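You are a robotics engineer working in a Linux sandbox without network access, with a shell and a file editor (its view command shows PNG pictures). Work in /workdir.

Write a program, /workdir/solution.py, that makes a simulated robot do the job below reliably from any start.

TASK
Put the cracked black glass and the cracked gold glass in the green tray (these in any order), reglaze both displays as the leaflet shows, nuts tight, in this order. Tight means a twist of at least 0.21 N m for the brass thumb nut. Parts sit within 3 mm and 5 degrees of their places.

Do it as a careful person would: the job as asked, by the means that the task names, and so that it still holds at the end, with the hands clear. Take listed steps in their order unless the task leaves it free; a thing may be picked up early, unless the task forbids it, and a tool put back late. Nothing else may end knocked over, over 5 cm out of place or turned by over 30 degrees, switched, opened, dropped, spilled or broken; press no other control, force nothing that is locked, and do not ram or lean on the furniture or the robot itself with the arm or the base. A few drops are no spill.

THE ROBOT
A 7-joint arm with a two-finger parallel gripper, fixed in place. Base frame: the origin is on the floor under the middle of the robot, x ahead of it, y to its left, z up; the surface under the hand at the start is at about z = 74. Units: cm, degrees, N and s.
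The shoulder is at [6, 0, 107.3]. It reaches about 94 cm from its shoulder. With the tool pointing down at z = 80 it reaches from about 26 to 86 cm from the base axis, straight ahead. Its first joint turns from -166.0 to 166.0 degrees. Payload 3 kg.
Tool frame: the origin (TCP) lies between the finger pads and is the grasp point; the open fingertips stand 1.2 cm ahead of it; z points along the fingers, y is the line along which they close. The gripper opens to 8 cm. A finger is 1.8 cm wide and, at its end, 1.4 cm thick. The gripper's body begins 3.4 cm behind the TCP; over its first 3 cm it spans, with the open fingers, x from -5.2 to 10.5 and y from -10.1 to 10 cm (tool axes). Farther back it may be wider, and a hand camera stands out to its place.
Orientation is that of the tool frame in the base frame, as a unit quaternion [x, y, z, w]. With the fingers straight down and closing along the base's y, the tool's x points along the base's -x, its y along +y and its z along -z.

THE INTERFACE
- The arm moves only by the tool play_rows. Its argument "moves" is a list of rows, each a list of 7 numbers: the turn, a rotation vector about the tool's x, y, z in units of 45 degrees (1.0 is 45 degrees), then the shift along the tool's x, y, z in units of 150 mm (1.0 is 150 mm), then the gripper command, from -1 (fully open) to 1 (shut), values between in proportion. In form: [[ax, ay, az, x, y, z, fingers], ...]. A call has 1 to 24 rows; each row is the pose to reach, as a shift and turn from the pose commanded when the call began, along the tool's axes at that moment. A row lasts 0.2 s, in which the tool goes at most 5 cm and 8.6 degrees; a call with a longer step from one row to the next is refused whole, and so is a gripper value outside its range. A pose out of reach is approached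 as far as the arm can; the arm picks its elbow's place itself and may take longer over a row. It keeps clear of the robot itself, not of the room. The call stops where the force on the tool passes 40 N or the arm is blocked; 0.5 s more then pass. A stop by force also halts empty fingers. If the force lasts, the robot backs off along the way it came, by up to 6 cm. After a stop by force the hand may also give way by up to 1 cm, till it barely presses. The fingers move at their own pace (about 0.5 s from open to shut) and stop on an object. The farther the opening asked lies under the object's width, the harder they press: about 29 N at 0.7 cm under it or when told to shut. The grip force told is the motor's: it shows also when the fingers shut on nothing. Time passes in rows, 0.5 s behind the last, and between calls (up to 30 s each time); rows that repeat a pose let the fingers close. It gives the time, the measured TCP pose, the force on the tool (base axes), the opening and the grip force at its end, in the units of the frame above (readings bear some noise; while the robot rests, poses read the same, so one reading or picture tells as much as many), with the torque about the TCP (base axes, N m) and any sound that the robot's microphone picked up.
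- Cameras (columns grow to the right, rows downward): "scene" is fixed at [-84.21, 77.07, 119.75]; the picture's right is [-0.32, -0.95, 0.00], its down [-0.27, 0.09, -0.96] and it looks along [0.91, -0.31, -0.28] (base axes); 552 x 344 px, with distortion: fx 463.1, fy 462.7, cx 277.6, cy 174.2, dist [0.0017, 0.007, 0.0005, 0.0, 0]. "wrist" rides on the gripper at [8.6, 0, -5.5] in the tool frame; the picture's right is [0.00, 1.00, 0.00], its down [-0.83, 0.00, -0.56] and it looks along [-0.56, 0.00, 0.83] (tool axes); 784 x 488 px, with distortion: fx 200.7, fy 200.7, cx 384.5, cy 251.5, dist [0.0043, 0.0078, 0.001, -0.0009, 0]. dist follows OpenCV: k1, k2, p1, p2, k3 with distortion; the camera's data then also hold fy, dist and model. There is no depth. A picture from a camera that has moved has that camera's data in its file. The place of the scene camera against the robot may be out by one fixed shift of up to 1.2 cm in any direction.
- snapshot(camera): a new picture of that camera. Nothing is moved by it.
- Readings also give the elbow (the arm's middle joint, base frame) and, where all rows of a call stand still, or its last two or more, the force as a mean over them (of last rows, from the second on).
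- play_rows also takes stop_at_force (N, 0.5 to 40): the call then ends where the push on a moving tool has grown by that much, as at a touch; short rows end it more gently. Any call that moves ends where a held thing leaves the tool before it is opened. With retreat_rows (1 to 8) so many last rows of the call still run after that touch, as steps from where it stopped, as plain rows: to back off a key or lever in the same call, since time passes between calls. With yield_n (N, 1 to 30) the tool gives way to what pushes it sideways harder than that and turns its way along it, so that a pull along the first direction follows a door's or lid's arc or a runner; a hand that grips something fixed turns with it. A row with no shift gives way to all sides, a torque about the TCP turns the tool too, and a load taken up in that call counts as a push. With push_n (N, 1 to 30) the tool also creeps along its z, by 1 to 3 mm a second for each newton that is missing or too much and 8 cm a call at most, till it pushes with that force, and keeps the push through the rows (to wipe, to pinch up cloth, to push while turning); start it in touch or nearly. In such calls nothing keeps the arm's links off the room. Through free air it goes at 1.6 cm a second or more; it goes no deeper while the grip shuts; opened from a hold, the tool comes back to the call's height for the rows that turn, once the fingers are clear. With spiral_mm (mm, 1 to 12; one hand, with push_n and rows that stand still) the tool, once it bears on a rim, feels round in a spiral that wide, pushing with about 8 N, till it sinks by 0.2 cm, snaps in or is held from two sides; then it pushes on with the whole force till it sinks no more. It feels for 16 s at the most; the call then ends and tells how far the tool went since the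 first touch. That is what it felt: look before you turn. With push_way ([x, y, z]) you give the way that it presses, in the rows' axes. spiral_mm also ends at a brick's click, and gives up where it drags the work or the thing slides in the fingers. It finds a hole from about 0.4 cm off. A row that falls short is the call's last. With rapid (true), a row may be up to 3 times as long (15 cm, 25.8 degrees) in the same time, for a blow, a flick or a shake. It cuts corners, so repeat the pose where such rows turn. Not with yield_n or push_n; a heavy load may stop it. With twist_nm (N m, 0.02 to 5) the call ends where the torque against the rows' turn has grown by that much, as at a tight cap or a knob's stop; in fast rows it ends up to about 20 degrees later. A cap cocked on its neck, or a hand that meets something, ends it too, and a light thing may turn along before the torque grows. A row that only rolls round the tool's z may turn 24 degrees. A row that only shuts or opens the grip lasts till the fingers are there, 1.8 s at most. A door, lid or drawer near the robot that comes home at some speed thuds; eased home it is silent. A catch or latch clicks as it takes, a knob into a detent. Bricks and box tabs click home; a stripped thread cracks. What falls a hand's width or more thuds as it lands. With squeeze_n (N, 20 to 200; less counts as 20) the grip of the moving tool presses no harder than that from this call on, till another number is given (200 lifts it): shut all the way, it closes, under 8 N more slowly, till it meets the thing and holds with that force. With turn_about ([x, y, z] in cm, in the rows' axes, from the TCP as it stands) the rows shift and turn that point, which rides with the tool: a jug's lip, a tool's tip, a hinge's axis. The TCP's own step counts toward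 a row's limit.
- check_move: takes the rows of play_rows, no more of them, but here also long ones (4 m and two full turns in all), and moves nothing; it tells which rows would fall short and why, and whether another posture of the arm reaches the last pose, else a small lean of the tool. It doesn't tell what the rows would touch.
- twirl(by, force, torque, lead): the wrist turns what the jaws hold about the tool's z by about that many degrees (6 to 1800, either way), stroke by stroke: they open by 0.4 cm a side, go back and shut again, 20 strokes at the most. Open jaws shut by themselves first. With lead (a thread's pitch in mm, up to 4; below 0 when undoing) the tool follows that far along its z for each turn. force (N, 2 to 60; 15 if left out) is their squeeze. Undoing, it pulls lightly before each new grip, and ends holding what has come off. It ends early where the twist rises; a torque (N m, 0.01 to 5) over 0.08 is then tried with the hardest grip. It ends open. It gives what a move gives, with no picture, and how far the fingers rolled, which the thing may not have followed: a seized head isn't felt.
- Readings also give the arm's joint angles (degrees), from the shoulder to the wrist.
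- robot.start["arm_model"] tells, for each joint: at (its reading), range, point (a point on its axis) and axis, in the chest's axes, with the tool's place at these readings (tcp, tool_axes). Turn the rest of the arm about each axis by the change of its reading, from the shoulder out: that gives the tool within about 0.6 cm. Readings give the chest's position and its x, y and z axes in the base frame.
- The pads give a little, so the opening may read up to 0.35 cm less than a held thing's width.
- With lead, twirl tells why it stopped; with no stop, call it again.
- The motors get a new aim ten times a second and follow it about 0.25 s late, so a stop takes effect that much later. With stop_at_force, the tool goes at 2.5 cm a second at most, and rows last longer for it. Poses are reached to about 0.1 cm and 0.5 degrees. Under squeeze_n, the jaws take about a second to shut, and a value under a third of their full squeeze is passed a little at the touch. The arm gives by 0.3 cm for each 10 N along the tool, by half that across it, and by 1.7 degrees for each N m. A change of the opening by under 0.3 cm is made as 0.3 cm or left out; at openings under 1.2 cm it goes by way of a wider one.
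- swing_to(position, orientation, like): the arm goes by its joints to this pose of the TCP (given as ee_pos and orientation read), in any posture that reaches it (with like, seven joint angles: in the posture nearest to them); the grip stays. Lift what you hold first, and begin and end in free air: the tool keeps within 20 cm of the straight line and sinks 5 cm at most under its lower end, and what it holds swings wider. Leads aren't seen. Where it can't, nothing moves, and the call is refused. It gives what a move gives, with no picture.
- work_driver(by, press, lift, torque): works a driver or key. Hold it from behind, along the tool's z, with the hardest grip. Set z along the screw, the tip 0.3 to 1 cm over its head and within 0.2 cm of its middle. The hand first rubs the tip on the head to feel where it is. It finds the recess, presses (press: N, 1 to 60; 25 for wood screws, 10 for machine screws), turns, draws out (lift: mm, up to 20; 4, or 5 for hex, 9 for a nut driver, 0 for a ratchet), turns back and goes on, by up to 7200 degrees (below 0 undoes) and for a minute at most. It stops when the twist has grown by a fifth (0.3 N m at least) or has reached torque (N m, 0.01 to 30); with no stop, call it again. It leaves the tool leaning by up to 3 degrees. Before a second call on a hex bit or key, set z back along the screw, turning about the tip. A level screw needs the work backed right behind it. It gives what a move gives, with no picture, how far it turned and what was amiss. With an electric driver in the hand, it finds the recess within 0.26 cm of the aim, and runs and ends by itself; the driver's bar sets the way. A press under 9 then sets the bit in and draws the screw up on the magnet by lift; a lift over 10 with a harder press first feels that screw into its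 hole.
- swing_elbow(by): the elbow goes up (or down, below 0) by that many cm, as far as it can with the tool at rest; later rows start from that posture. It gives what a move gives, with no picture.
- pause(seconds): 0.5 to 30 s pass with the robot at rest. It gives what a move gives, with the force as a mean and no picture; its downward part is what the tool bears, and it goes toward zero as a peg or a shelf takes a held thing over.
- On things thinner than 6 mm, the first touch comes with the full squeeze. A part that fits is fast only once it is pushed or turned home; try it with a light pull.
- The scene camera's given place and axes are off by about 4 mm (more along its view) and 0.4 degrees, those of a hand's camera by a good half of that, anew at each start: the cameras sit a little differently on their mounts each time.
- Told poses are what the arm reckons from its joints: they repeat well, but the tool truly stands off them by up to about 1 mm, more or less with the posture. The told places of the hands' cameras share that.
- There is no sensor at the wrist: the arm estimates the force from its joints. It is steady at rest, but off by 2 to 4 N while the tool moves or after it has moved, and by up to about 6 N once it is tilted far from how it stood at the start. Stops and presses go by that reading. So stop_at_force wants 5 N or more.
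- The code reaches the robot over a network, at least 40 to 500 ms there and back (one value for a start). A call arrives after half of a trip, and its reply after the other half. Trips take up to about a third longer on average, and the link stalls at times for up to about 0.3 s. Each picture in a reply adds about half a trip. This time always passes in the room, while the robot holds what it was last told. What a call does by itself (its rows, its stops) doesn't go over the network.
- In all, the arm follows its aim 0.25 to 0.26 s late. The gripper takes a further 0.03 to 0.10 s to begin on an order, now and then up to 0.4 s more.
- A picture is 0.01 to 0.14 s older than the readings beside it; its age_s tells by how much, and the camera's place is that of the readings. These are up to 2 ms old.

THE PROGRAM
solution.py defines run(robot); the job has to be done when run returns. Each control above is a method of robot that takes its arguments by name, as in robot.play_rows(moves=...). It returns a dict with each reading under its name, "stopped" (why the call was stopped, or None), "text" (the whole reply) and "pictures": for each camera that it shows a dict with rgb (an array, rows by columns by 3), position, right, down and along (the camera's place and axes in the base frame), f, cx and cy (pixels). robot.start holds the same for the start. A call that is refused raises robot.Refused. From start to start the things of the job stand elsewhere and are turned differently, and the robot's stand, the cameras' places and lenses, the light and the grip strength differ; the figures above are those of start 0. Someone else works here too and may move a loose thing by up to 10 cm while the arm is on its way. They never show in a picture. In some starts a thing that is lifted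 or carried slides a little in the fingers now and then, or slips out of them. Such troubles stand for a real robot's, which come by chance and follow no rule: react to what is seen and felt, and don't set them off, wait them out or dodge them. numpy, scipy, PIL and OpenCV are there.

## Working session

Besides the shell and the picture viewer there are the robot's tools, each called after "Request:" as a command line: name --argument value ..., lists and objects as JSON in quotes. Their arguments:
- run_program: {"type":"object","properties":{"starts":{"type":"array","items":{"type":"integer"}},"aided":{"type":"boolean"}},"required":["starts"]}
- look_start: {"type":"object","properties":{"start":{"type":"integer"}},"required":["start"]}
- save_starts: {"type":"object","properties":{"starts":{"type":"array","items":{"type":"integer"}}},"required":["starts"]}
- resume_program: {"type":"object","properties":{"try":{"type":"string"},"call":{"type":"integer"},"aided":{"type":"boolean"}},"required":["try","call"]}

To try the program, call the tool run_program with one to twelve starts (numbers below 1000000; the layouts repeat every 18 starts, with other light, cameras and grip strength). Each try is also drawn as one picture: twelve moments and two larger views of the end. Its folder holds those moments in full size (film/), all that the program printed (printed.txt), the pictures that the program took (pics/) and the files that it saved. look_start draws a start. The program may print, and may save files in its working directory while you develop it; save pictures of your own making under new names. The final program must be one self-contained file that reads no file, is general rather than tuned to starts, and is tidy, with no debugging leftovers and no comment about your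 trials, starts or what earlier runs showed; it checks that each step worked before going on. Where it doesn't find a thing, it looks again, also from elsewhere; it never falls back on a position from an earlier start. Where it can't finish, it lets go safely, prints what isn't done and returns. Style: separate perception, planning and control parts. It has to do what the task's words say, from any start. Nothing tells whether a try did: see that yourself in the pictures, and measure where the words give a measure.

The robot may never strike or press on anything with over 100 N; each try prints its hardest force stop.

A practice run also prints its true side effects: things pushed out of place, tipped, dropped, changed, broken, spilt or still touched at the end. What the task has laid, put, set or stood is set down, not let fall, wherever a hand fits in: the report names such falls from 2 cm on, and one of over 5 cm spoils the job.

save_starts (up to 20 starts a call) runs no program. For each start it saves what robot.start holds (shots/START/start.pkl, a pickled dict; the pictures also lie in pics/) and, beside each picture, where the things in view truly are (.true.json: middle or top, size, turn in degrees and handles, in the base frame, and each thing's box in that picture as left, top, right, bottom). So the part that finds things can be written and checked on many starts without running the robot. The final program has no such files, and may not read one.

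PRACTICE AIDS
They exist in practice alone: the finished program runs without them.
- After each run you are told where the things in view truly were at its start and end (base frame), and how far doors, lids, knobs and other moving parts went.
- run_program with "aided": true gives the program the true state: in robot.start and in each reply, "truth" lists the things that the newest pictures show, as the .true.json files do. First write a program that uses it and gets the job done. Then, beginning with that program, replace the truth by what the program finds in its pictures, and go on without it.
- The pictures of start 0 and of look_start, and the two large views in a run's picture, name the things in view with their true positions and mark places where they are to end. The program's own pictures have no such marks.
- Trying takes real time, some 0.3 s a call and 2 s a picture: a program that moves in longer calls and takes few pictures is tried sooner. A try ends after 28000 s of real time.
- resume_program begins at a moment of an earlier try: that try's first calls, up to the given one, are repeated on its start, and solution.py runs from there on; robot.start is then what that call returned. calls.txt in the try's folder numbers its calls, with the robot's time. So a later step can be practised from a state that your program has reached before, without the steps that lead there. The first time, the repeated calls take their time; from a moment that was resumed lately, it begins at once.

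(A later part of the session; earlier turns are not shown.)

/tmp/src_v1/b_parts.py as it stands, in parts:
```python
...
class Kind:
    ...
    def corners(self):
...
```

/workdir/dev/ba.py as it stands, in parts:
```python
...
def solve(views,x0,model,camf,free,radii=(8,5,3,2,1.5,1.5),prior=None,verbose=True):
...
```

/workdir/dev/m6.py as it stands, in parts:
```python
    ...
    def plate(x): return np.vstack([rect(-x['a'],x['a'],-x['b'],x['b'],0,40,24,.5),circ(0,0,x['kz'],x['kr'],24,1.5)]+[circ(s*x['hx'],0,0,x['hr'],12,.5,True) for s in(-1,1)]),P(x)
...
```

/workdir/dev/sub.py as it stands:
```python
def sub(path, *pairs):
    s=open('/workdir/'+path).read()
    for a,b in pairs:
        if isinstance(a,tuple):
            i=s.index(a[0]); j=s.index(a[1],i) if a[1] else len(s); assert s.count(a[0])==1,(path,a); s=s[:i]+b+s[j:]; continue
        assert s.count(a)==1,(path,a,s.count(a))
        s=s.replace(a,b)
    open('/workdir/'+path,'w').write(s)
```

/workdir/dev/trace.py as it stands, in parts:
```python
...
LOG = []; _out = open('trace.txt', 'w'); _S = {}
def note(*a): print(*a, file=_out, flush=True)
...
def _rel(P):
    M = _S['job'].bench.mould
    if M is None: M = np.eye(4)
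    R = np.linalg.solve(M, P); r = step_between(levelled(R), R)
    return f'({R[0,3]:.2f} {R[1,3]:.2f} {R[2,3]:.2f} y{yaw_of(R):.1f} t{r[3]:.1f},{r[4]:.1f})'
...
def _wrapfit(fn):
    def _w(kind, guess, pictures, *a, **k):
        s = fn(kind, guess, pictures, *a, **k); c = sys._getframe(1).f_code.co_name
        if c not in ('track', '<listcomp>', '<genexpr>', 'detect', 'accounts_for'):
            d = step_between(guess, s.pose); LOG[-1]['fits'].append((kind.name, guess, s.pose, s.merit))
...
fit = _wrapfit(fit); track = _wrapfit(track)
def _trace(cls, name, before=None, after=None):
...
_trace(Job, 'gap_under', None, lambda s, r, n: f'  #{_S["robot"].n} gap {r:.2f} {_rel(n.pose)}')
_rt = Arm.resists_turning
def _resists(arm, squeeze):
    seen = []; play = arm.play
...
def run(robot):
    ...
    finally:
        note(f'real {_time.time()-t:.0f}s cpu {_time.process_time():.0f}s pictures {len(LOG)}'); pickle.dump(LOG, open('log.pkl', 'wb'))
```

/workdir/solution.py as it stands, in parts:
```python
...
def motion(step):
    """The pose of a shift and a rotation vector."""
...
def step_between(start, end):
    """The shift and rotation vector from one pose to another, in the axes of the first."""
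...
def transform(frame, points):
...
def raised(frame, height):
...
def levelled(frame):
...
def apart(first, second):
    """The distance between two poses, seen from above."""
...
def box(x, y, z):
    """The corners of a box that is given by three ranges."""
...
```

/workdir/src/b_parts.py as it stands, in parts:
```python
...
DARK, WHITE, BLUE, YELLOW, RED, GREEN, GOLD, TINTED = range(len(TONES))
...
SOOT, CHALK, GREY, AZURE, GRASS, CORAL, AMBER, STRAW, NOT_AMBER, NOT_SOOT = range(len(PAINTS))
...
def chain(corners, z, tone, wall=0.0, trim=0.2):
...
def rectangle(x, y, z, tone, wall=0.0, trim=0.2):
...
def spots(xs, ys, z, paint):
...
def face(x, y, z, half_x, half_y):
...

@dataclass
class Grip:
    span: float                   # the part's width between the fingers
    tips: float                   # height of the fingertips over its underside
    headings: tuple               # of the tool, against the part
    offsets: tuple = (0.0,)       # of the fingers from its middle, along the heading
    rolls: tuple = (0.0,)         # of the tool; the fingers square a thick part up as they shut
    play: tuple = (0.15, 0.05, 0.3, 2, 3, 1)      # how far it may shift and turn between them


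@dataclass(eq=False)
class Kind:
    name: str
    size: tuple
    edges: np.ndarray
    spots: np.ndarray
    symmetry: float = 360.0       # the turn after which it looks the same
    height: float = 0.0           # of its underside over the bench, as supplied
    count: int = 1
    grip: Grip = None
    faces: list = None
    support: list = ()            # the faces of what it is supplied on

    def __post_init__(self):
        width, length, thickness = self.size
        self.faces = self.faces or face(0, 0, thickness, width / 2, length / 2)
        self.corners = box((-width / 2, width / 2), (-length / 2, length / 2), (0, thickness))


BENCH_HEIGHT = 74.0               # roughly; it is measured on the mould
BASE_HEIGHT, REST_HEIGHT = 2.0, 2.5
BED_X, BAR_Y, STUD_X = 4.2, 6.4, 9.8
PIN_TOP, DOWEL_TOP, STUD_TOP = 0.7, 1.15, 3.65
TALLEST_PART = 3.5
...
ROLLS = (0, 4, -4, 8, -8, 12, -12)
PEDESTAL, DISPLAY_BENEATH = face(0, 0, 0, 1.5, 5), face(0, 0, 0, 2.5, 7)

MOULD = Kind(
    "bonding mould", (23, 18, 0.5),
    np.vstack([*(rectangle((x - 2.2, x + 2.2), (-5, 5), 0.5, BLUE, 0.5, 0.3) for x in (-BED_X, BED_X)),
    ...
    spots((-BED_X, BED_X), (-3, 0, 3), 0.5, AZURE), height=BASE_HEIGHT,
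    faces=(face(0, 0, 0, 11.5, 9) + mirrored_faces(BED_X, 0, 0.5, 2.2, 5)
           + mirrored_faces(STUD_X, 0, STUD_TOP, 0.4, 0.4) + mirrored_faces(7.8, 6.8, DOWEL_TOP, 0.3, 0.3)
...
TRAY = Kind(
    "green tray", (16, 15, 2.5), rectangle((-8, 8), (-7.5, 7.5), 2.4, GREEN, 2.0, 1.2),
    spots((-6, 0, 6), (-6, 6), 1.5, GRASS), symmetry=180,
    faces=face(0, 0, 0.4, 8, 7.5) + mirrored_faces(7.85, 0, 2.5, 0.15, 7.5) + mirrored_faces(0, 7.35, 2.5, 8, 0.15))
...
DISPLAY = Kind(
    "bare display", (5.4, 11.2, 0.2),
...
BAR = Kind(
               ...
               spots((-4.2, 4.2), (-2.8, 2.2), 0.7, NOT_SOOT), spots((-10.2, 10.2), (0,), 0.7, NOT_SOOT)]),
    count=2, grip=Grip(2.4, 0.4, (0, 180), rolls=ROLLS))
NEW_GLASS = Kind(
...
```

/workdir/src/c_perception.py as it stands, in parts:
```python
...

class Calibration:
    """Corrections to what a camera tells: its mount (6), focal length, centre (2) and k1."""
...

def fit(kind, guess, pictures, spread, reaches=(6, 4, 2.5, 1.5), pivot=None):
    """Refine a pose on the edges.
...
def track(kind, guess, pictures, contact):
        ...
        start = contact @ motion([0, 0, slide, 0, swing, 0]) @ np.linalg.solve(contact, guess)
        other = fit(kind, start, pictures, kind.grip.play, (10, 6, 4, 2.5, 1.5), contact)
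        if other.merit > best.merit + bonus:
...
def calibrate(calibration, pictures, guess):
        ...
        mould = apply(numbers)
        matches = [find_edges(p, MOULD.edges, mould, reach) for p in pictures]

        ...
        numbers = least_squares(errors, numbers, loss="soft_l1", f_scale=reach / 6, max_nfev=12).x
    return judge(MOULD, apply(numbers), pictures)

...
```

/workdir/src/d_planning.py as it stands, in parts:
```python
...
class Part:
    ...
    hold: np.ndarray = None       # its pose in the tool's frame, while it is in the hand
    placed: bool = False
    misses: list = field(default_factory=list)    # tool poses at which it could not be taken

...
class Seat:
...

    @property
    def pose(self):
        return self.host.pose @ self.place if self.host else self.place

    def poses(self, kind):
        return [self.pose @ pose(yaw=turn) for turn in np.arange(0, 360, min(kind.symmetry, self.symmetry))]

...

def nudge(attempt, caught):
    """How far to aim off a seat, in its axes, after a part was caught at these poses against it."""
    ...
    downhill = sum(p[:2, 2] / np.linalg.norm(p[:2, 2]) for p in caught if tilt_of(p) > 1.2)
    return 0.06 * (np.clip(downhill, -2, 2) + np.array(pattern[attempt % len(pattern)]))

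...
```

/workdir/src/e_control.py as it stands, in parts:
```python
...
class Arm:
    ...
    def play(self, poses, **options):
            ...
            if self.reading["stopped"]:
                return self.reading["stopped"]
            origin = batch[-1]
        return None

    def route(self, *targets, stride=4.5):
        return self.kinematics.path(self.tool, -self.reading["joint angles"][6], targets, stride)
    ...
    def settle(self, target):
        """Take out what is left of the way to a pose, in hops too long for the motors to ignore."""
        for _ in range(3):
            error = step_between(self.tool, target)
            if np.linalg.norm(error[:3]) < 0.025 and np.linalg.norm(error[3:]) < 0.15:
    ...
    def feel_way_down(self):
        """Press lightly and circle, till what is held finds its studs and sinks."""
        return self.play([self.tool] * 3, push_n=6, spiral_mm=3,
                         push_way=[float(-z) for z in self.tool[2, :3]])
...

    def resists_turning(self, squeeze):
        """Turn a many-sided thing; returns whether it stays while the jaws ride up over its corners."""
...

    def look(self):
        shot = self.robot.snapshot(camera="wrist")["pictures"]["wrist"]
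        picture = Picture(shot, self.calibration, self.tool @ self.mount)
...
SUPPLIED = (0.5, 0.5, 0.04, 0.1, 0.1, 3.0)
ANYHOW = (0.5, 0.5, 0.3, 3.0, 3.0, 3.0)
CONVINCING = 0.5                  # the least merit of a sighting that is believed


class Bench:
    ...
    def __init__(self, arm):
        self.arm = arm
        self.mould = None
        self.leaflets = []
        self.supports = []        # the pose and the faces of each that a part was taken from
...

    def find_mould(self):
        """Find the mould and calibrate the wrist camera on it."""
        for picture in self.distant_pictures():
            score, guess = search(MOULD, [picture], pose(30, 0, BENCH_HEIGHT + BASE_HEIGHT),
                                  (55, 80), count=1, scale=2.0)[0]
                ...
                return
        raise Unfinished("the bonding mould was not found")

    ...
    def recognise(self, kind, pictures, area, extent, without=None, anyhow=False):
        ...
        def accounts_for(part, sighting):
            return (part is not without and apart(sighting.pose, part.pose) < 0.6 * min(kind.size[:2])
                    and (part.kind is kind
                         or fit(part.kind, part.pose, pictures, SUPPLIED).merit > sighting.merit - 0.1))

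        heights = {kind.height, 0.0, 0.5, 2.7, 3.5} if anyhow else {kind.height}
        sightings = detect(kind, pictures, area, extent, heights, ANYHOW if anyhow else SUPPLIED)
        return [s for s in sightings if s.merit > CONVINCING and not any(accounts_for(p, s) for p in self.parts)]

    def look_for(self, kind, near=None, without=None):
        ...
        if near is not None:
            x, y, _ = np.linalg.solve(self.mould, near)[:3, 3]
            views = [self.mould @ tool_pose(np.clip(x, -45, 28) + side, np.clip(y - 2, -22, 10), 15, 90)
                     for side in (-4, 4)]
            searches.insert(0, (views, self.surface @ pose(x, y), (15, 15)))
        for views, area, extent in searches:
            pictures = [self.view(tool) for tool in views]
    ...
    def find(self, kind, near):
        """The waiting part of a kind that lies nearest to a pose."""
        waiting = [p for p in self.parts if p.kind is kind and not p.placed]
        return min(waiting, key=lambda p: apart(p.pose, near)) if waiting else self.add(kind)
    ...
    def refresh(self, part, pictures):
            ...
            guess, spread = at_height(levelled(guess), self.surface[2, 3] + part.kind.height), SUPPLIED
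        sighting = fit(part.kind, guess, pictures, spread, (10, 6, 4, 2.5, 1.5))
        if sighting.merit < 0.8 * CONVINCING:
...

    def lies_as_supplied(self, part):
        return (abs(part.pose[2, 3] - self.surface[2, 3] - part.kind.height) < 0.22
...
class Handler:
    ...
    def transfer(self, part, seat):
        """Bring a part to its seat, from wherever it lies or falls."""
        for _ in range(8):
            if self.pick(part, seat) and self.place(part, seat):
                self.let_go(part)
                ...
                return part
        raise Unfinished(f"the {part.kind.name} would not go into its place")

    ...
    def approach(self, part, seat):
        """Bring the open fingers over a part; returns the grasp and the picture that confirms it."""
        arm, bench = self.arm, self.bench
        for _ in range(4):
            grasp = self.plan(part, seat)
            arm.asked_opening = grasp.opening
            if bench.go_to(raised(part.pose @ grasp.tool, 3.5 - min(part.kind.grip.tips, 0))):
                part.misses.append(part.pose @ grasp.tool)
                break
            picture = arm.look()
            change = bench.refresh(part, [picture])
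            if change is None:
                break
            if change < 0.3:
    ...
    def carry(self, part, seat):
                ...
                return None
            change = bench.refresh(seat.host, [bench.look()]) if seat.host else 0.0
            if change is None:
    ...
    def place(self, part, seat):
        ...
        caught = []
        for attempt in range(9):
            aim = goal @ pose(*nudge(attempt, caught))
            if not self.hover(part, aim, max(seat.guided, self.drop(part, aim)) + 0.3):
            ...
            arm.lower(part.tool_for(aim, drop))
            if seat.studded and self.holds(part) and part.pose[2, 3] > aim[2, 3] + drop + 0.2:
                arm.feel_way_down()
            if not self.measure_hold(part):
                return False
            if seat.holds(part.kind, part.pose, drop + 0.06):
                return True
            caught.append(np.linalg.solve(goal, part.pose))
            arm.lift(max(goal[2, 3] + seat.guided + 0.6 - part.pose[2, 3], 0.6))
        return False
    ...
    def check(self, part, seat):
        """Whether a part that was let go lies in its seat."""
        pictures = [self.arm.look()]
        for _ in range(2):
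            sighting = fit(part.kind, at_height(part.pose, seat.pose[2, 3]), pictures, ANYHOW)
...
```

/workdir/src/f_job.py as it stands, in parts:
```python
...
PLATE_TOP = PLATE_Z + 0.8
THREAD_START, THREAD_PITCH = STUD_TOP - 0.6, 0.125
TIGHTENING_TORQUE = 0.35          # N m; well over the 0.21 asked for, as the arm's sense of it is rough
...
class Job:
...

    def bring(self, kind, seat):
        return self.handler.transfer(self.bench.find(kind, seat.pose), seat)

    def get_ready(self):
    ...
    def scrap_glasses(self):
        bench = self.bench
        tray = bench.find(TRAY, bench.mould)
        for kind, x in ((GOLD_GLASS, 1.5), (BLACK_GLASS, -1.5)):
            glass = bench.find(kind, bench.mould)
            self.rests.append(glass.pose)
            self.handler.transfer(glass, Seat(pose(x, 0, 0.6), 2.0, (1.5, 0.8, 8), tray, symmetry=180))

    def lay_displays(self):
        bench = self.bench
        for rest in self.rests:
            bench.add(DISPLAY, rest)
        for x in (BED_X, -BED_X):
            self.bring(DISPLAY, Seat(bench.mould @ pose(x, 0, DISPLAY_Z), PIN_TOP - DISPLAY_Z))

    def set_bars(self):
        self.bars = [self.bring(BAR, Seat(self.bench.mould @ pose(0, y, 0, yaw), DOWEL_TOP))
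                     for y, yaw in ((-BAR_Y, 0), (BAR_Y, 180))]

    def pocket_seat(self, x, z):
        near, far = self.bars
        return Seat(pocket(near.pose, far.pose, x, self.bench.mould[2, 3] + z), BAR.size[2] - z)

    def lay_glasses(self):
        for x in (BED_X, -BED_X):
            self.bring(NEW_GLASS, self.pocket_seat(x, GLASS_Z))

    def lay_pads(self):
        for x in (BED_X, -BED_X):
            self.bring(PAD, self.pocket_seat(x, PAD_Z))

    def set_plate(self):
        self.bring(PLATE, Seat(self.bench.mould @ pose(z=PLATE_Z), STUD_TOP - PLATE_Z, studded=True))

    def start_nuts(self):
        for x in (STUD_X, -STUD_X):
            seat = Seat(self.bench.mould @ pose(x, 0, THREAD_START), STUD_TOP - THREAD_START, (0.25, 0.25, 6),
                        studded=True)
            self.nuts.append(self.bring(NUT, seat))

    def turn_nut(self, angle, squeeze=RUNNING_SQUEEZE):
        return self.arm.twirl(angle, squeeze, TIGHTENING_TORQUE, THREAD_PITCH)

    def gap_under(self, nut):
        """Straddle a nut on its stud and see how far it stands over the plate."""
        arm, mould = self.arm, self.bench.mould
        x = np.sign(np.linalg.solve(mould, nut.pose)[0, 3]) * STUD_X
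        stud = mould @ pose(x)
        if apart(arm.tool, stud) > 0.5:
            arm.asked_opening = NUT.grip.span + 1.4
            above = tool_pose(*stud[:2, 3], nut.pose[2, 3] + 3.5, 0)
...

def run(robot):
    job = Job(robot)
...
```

```bash
cd /workdir && cp -r src /tmp/src_v3
cat > /tmp/e1.py <<'E'
exec(open('/workdir/dev/sub.py').read())
sub('src/b_parts.py',
 ("PIN_TOP, DOWEL_TOP, STUD_TOP = 0.7, 1.15, 3.65","PIN_TOP, DOWEL_TOP, STUD_TOP = 0.82, 1.15, 3.65"),
 (('MOULD = Kind(\n','    faces=(face(0, 0, 0, 11.5, 9)'),'''LABELS = np.vstack([rectangle((-8.5, 8.5), (-8.9, -7.7), 0, YELLOW), rectangle((-8.5, 8.5), (7.7, 8.9), 0, WHITE)])

EMPTY_MOULD = Kind(
    "bonding mould", (23, 18, 0.5),
    np.vstack([LABELS, *(rectangle((x - 2.2, x + 2.2), (-5, 5), 0.5, BLUE, 0.5, 0.3) for x in (-BED_X, BED_X))]),
    spots((-BED_X, BED_X), (-3, 0, 3), 0.5, AZURE))
MOULD = Kind(
    "bonding mould", (23, 18, 0.5),
    np.vstack([LABELS, *(chain(list(side * np.array([(8.5, -8.93), (11.41, -8.93), (11.41, 8.93), (8.5, 8.93)])),
                               0, BLUE, trim=0.3) for side in (1, -1))]),
    np.vstack([spots((-10.5, 10.5), (-8, 8), 0, GREY), spots((-7.8, 7.8), (-8.3,), 0, AMBER)]), height=BASE_HEIGHT,
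'''),
 ('''PEDESTAL, DISPLAY_BENEATH = face(0, 0, 0, 1.5, 5), face(0, 0, 0, 2.5, 7)

LABELS''','''PEDESTAL, DISPLAY_BENEATH = face(0, 0, 0, 1.5, 5), face(0, 0, 0, 2.5, 7)
LABELS'''),
 ("Grip(2.4, 0.4, (0, 180)","Grip(2.4, 0.25, (0, 180)"),
 ('''        self.corners = box((-width / 2, width / 2), (-length / 2, length / 2), (0, thickness))
''','''        self.corners = box((-width / 2, width / 2), (-length / 2, length / 2), (0, thickness))

    def displacement(self, first, second):
        """How far its corners lie apart at two poses, seen from above."""
        return np.hypot(*(transform(first, self.corners) - transform(second, self.corners))[:, :2].T).max()
'''))
sub('src/c_perception.py',
 ("find_edges(p, MOULD.edges, mould, reach)","find_edges(p, EMPTY_MOULD.edges, mould, reach)"),
 ("return judge(MOULD, apply","return judge(EMPTY_MOULD, apply"))
sub('src/d_planning.py',
 ('''    placed: bool = False
''','''    host: "Part" = None           # the tray or the mould, once it is in its place there
'''),
 (('@dataclass\nclass Seat:','@dataclass\nclass Grasp:'),'''@dataclass
class Seat:
    """Where a part is to end, and how it gets there."""
    host: Part                    # the tray or the mould
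    place: np.ndarray             # in the frame of the host
    guided: float                 # the height over the seat from which guides surround it
    slack: tuple = (0.3, 0.27)    # how far its corners may end off: sideways and upwards
    studded: bool = False         # whether the way down over studs may have to be felt for
    symmetry: float = 360.0       # the turn after which any part lies as well in it

    @property
    def pose(self):
        return self.host.pose @ self.place

    def poses(self, kind):
        return [self.pose @ pose(yaw=turn) for turn in np.arange(0, 360, min(kind.symmetry, self.symmetry))]

    def nearest(self, kind, frame):
        return min(self.poses(kind), key=lambda goal: kind.displacement(goal, frame))

    def holds(self, kind, frame, lift=0.0):
        """Whether a part at this pose is in the seat, or no more than `lift` over it."""
        goal = self.nearest(kind, frame)
        rise = (transform(frame, kind.corners) - transform(goal, kind.corners))[:, 2].max()
        return kind.displacement(goal, frame) < self.slack[0] and rise < self.slack[1] + lift


'''),
 ("def nudge(attempt, caught):","def nudge(caught):"),
 ("pattern[attempt % len(pattern)]","pattern[len(caught) % len(pattern)]"))
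sub('src/e_control.py',
 ('''                return self.reading["stopped"]
            origin = batch[-1]
''','''                return self.reading["stopped"]
            origin, left = batch[-1], step_between(self.tool, batch[-1])
            if np.linalg.norm(left[:3]) > 1.5 or np.linalg.norm(left[3:]) > 3:
                return "the arm fell short"
'''),
 ("        for _ in range(3):\n            error = step_between","        for _ in range(4):\n            error = step_between"),
 ("spiral_mm=3","spiral_mm=2"),
 (('    def resists_turning','    def look(self):\n        shot'),'''    def squeeze(self, force):
        """Shut the jaws with a force, as far as they are strong enough."""
        self.asked_opening = 0.0
        self.play([self.tool] * 8, squeeze_n=force)
        corrected = force * force / max(self.reading["gripper_force"], 1.0)
        self.play([self.tool] * 5, squeeze_n=float(min(corrected, 200)))

    def resists_turning(self, force):
        """Turn a many-sided thing; returns whether it stays while the jaws ride up over its corners."""
        start, opening = self.tool, self.asked_opening
        self.squeeze(force)
        readings = [self.opening]
        for angle in range(5, 70, 5):
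            if self.play([start @ pose(yaw=angle)] * 3):
                break
            readings.append(self.opening)
        self.set_opening(opening)
        return max(readings - np.minimum.accumulate(readings)) > 0.045

'''),
 ('''ANYHOW = (0.5, 0.5, 0.3, 3.0, 3.0, 3.0)
''','''ANYHOW = (0.5, 0.5, 0.3, 3.0, 3.0, 3.0)
WIDELY = (10, 6, 4, 2.5, 1.5)     # pixels round a pose's edges that a fit searches, pass by pass
'''),
 ('''        self.mould = None
        self.leaflets''','''        self.fixture = Part(MOULD, pose())
        self.leaflets'''),
 ('''    @property
    def surface(self):''','''    @property
    def mould(self):
        return self.fixture.pose

    @property
    def surface(self):'''),
 (('            score, guess = search(MOULD','        raise Unfinished("the bonding mould'),'''            score, guess = search(EMPTY_MOULD, [picture], pose(30, 0, BENCH_HEIGHT + BASE_HEIGHT),
                                  (55, 80), count=1, scale=2.0)[0]
            if score < 0.3:
                continue
            self.fixture.pose = guess
            self.arm.move(at_height(self.arm.tool, max(self.arm.tool[2, 3], guess[2, 3] + 24)))
            sightings = detect(EMPTY_MOULD, [self.view(guess @ tool_pose(0, 3, 22, 90))], guess, (10, 10),
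                               (0, -3, 3), (1, 1, 1, 0.01, 0.01, 3))
            if not sightings or sightings[0].merit < 0.4:
                continue
            self.fixture.pose = levelled(sightings[0].pose)
            pictures = [self.view(self.mould @ tool_pose(*view)) for view in self.CALIBRATION_VIEWS]
            sighting = calibrate(self.arm.calibration, pictures, self.mould)
            if sighting.support > 0.6:
                self.fixture.pose = sighting.pose
                return
'''),
 ('''            return (part is not without and apart(sighting.pose, part.pose) < 0.6 * min(kind.size[:2])
                    and (part.kind is kind
                         or fit(part.kind, part.pose, pictures, SUPPLIED).merit > sighting.merit - 0.1))
''','''            return (part is not without and apart(sighting.pose, part.pose) < 0.6 * min(kind.size[:2])
                    and fit(part.kind, part.pose, pictures, SUPPLIED).merit > sighting.merit - 0.1)
'''),
 ('''        return [s for s in sightings if s.merit > CONVINCING and not any(accounts_for(p, s) for p in self.parts)]
''','''        known = self.parts if kind.grip else []
        return [s for s in sightings if s.merit > CONVINCING and not any(accounts_for(p, s) for p in known)]
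'''),
 ('''            x, y, _ = np.linalg.solve(self.mould, near)[:3, 3]
            views = [self.mould @ tool_pose(np.clip(x, -45, 28) + side, np.clip(y - 2, -22, 10), 15, 90)
                     for side in (-4, 4)]
            searches.insert(0, (views, self.surface @ pose(x, y), (15, 15)))
''','''            area = self.surface @ pose(*np.linalg.solve(self.mould, near)[:2, 3])
            searches.insert(0, (self.views_of(near), area, (15, 15)))
'''),
 ('''    def find_mould(self):''','''    def views_of(self, place):
        """Tool poses from which the camera sees a place and what is round it."""
        x, y, _ = np.linalg.solve(self.mould, place)[:3, 3]
        return [self.mould @ tool_pose(np.clip(x, -45, 28) + side, np.clip(y + 1, -19, 10), 13, 90)
                for side in (-4, 4)]

    def find_mould(self):'''),
 ("if p.kind is kind and not p.placed]","if p.kind is kind and not p.host]"),
 ("sighting = fit(part.kind, guess, pictures, spread, (10, 6, 4, 2.5, 1.5))","sighting = fit(part.kind, guess, pictures, spread, WIDELY)"),
 ('''    def lies_as_supplied(self''','''    def has_moved(self, host, picture, tolerance):
        """Whether a picture tells against where the tray or the mould is thought to stand."""
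        sighting = fit(host.kind, host.pose, [picture], SUPPLIED, WIDELY)
        return sighting.support < 0.17 or host.kind.displacement(host.pose, sighting.pose) > tolerance

    def locate(self, host):
        """Measure anew where the tray or the mould stands; what lies in it goes along."""
        guess = host.pose
        for _ in range(2):
            sighting = fit(host.kind, guess, [self.view(tool) for tool in self.views_of(guess)], SUPPLIED, WIDELY)
            if sighting.merit > 0.9 * CONVINCING:
                guess = sighting.pose
                break
            guess = self.look_for(host.kind, guess)
        if host.kind.displacement(host.pose, guess) > 0.1:
            change = at_height(levelled(guess), host.pose[2, 3]) @ np.linalg.inv(host.pose)
            for part in [host] + [part for part in self.parts if part.host is host]:
                part.pose = change @ part.pose

    def lies_as_supplied(self'''),
 (('        for _ in range(8):\n            if self.pick','        raise Unfinished(f"the {part.kind.name} would'),'''        for attempt in range(8):
            if self.pick(part, seat) and self.place(part, seat):
                self.let_go(part)
                if self.check(part, seat):
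                    part.host = seat.host
                    return part
            self.put_back()
            self.bench.find_again(part)
            self.bench.locate(seat.host)
            if attempt and seat.holds(part.kind, part.pose):
                part.host = seat.host
                return part
'''),
 (('            change = bench.refresh(seat.host','        return None\n\n    def place'),'''            if not bench.has_moved(seat.host, bench.look(), seat.slack[0] + 0.2):
                return goal
            bench.locate(seat.host)
'''),
 ("        for attempt in range(9):\n            aim = goal @ pose(*nudge(attempt, caught))","        for _ in range(9):\n            aim = goal @ pose(*nudge(caught))"),
 ("aim[2, 3] + drop + 0.2:\n","aim[2, 3] + drop + 0.25:\n"),
 ('''            if seat.holds(part.kind, part.pose, drop + 0.06):
                return True
            caught.append(np.linalg.solve(goal, part.pose))
''','''            if not seat.holds(part.kind, part.pose, drop + 0.06):
                caught.append(np.linalg.solve(goal, part.pose))
            elif drop < seat.guided or part.kind.displacement(goal, part.pose) < 0.3 * seat.slack[0]:
                return True
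'''),
 (('        pictures = [self.arm.look()]\n        for _ in range(2):',None),'''        arm, bench = self.arm, self.bench
        pictures = [arm.look()]
        for _ in range(2):
            sighting = fit(part.kind, at_height(part.pose, seat.pose[2, 3]), pictures, ANYHOW)
            if sighting.merit > 0.8 * CONVINCING and seat.holds(part.kind, sighting.pose):
                part.pose = sighting.pose
                return not bench.has_moved(seat.host, pictures[0], seat.slack[0] + 0.2)
            arm.move(raised(arm.tool @ motion([1.5, 2.0, 0, 0, 0, 0]), 3))
            pictures.append(arm.look())
        return False
'''))
sub('src/c_perception.py',("(10, 6, 4, 2.5, 1.5), contact)","WIDELY, contact)"),
 ('''class Calibration:''','''CLOSELY, WIDELY = (6, 4, 2.5, 1.5), (10, 6, 4, 2.5, 1.5)      # pixels that a fit searches, pass by pass


class Calibration:'''),("reaches=(6, 4, 2.5, 1.5), pivot","reaches=CLOSELY, pivot"))
sub('src/e_control.py',("WIDELY = (10, 6, 4, 2.5, 1.5)     # pixels round a pose's edges that a fit searches, pass by pass\n",""))
sub('src/f_job.py',
 ("THREAD_START, THREAD_PITCH = STUD_TOP - 0.6, 0.125","NUT_Z = STUD_TOP - 0.5            # where a nut is let go, just over the start of the thread\nTHREAD_PITCH = 0.125"),
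 ('''    def bring(self, kind, seat):
        return self.handler.transfer(self.bench.find(kind, seat.pose), seat)
''','''    def install(self, kind, place, guides_top, **options):
        """Bring a part of a kind to its place in the mould."""
        seat = Seat(self.bench.fixture, place, guides_top - place[2, 3], **options)
        return self.handler.transfer(self.bench.find(kind, seat.pose), seat)
'''),
 ("Seat(pose(x, 0, 0.6), 2.0, (1.5, 0.8, 8), tray, symmetry=180)","Seat(tray, pose(x, 0, 0.6), 2.0, (2.0, 1.2), symmetry=180)"),
 (('        bench = self.bench\n        for rest in self.rests','def run(robot)'),'''        for rest in self.rests:
            self.bench.add(DISPLAY, rest)
        for x in (BED_X, -BED_X):
            self.install(DISPLAY, pose(x, 0, DISPLAY_Z), PIN_TOP, slack=(0.3, 0.16))

    def set_bars(self):
        self.bars = [self.install(BAR, pose(0, y, 0, yaw), DOWEL_TOP) for y, yaw in ((-BAR_Y, 0), (BAR_Y, 180))]

    def fill_pockets(self, kind, z):
        for x in (BED_X, -BED_X):
            near, far = (np.linalg.solve(self.bench.mould, bar.pose) for bar in self.bars)
            self.install(kind, pocket(near, far, x, z), BAR.size[2])

    def lay_glasses(self):
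        self.fill_pockets(NEW_GLASS, GLASS_Z)

    def lay_pads(self):
        self.fill_pockets(PAD, PAD_Z)

    def set_plate(self):
        self.install(PLATE, pose(z=PLATE_Z), STUD_TOP, slack=(0.5, 0.35), studded=True)

    def start_nuts(self):
        for x in (STUD_X, -STUD_X):
            self.bench.locate(self.bench.fixture)
            self.nuts.append(self.install(NUT, pose(x, 0, NUT_Z), STUD_TOP, slack=(1.2, 0.3), studded=True))

    def straddle(self, nut):
        """Bring the open fingers round a nut on its stud; returns how far it stands over the plate."""
        arm, bench = self.arm, self.bench
        arm.set_opening(NUT.grip.span + 1.4)
        if apart(arm.tool, nut.pose) > 1:
            bench.locate(bench.fixture)
        stud = bench.mould @ pose(np.sign(np.linalg.solve(bench.mould, nut.pose)[0, 3]) * STUD_X)
        above = tool_pose(*stud[:2, 3], stud[2, 3] + STUD_TOP + 3, 0)
        above = tool_pose(*above[:3, 3], arm.kinematics.bearing(above) + 70)
        bench.go_to(above)
        picture = arm.look()
        guesses = [stud @ pose(z=z, yaw=yaw) for z in np.arange(PLATE_TOP, NUT_Z, 0.3) for yaw in (0, 15)]
        sighting = max((fit(NUT, guess, [picture], (0.02, 0.02, 0.5, 0.3, 0.3, 8)) for guess in guesses),
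                       key=lambda s: s.merit)
        if sighting.merit < 0.6 * CONVINCING:
            return None
        nut.pose = sighting.pose
        tool = at_height(above, nut.pose[2, 3] + 0.45 + FINGERTIPS)
        arm.settle(raised(tool, 0.5))
        arm.lower(tool)
        return nut.pose[2, 3] - stud[2, 3] - PLATE_TOP

    def gap_under(self, nut):
        for _ in range(3):
            gap = self.straddle(nut)
            if gap is not None:
                return gap
            self.bench.locate(self.bench.fixture)
        raise Unfinished("a nut is not seen on its stud")

    def tighten_nuts(self):
        """Run both nuts down to the plate, then tighten them by turns till neither gives any more."""
        arm = self.arm
        for nut in self.nuts:
            for _ in range(8):
                way = self.gap_under(nut) - 0.05
                angle = min(360 * way / THREAD_PITCH, 900)
                if way < 0.04 or arm.twirl(angle, RUNNING_SQUEEZE, TIGHTENING_TORQUE, THREAD_PITCH):
                    break
        firm = 0
        for nut in self.nuts[::-1] * 9:
            self.gap_under(nut)
            arm.twirl(150, TIGHTENING_SQUEEZE, TIGHTENING_TORQUE, THREAD_PITCH)
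            firm = firm + 1 if self.gap_under(nut) < 0.3 and arm.resists_turning(TIGHTENING_SQUEEZE) else 0
            if firm == 3:
                return
        raise Unfinished("the nuts do not come tight")

    def withdraw(self):
        self.handler.put_back()
        self.arm.set_opening(max(self.arm.asked_opening, self.arm.opening + 0.6))
        self.arm.lift(10)


'''))
sub('dev/trace.py',
 ("    if M is None: M = np.eye(4)\n",""),
 ("'detect', 'accounts_for'):","'detect', 'accounts_for', 'has_moved'):"),
 ("_rt = Arm.resists_turning\n",'''_trace(Bench, 'locate', lambda s, h: _S.update(before=h.pose) or f'  locate {h.kind.name}', lambda s, r, h: f'   shifted {step_between(_S["before"], h.pose)[[0,1,5]]}' if h.pose is not _S['before'] else '   same')
_hm = Bench.has_moved
def _has_moved(s, h, *a):
    r = _hm(s, h, *a)
    if r: note('  HAS_MOVED', h.kind.name)
    return r
Bench.has_moved = _has_moved
_mv, _lw = Arm.move, Arm.lower; MOVES = []
def move(s, *t, **k):
    a = s.tool; r = _mv(s, *t, **k); MOVES.append((sys._getframe(1).f_code.co_name, _S['robot'].n, a, t[-1], s.tool, r)); return r
def _lower(s, t, *a, **k):
    b = s.tool; r = _lw(s, t, *a, **k); MOVES.append(('lower', _S['robot'].n, b, t, s.tool, r)); return r
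Arm.move, Arm.lower = move, _lower
_rt = Arm.resists_turning
'''),
 ("pickle.dump(LOG, open('log.pkl', 'wb'))","pickle.dump(LOG, open('log.pkl', 'wb')); pickle.dump(MOVES, open('moves.pkl', 'wb'))"))
E
python3 /tmp/e1.py && ./build.sh dev/trace.py && python3 -m pyflakes solution.py 2>&1 | head; grep -n "placed" src/*.py
```

```text
1526 solution.py
python3.13: No module named pyflakes
```

```bash
cd /workdir && cat > /tmp/e1.py <<'E'
exec(open('/workdir/dev/sub.py').read())
sub('src/e_control.py',
 ("def has_moved(self, host, picture, tolerance):","def has_moved(self, host, picture):"),
 ("sighting.pose) > tolerance","sighting.pose) > 0.5"),
 ("bench.look(), seat.slack[0] + 0.2):","bench.look()):"),
 (('        arm, bench = self.arm, self.bench\n        pictures = [arm.look()]\n        for _ in range(2):',None),'''        arm, bench = self.arm, self.bench
        pictures, aside = [arm.look()], raised(arm.tool @ motion([1.5, 2.0, 0, 0, 0, 0]), 3)
        if bench.has_moved(seat.host, pictures[0]):
            bench.locate(seat.host)
        for last in (False, True):
            sighting = fit(part.kind, at_height(part.pose, seat.pose[2, 3]), pictures, ANYHOW)
            if sighting.merit > 0.8 * CONVINCING and seat.holds(part.kind, sighting.pose):
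                part.pose = sighting.pose
                return True
            if not last:
                pictures.append(bench.view(aside))
        return False
'''))
sub('src/f_job.py',("        tray = bench.find(TRAY, bench.mould)\n","        tray = bench.find(TRAY, bench.mould)\n        bench.locate(tray)\n"))
E
python3 /tmp/e1.py; cat > dev/drop.py <<'E'


# ---- dev: lets each part go once on its way, to practise the recovery ----
DROP_KINDS = None; SKIP_TIGHTEN = False
_rng = np.random.default_rng(); _D = dict(k=None, done=set()); STATES = []
def _state(job):
    b = job.bench; idx = lambda p: None if p is None else ('fixture' if p is b.fixture else b.parts.index(p))
    return dict(call=_S['robot'].n, mould=b.mould, cal=job.arm.calibration.values.copy(), mount=job.arm.mount, leaflets=list(b.leaflets), supports=list(b.supports),
                parts=[(p.kind.name, p.pose.copy(), idx(p.host)) for p in b.parts], shoulder=job.arm.kinematics.shoulder)
_gt = Bench.go_to
def go_to(s, target):
    load = s.load
    if sys._getframe(1).f_code.co_name == 'carry' and load and id(load) not in _D['done'] and (DROP_KINDS is None or _rng.random() < DROP_KINDS.get(load.kind, 0) or _D['done'].add(id(load))):
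        _D['done'].add(id(load)); _D['k'] = int(_rng.integers(1, 17)); r = _gt(s, target)
        if _D['k'] is not None: _D['k'] = 0; s.arm.play([s.arm.tool] * 3)
        _S['job'].handler.holds(load); st = _state(_S['job']); st['part'] = s.parts.index(load); st['seat'] = (_D['seat'].place, _D['seat'].guided, _D['seat'].host.kind.name); STATES.append(st)
        pickle.dump(STATES, open('states.pkl', 'wb')); note(f'  LET FALL #{st["call"]} at {_rel(load.pose)}'); _D['fresh'] = True
        return r
    return _gt(s, target)
Bench.go_to = go_to
_pl = Arm.play
def play(s, poses, **o):
    k = _D['k']
    if k is None: return _pl(s, poses, **o)
    if k + 2 > len(poses) or k + 2 > 24:
        _D['k'] = max(k - len(poses) + 2, 0); return _pl(s, poses, **o)
    _D['k'] = None; f = 1 - 2 * s.asked_opening / 8; g = max(-1, f - 2 * 2.2 / 8)
    rows = [[*map(float, t[3:] / 45), *map(float, t[:3] / 15), float(f if i < k else g)] for i, t in enumerate(step_between(s.tool, p) for p in poses[:k + 2])]
    s.reading = s.robot.play_rows(moves=rows); _pl(s, [s.tool] * 3); return 'dropped'
Arm.play = play
_fa = Bench.find_again
def find_again(s, part):
    if _D.pop('fresh', 0) and EXTRA_VIEWS:
        x, y, _ = np.linalg.solve(s.mould, part.pose)[:3, 3]
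        for h in (20, 160): s.view(s.mould @ tool_pose(np.clip(x, -45, 28), np.clip(y, -19, 10), 13, h))
    try: _fa(s, part)
    finally:
        T = [t for t in LOG[-1]['truth'] if t['name'] == part.kind.name and 'centre' in t]
        if T: t = min(T, key=lambda t: np.hypot(*(np.array(t['centre'][:2]) - part.pose[:2, 3]))); note(f'   TRUTH {_rel(pose(*t["centre"], t["yaw"]))} tilt {t["tilt"]}')
EXTRA_VIEWS = True
Bench.find_again = find_again
_tr = Handler.transfer
def transfer(s, part, seat):
    _D['seat'] = seat
    try: return _tr(s, part, seat)
    except Unfinished as e:
        note('  FAILED', e); _D['failed'] = True; s.put_back(); part.host = seat.host
        return Part(part.kind, seat.pose)
Handler.transfer = transfer
_tn = Job.tighten_nuts
Job.tighten_nuts = lambda s: None if SKIP_TIGHTEN or _D.get('failed') else _tn(s)
E
./build.sh dev/trace.py dev/drop.py
```

```text
1580 solution.py
```

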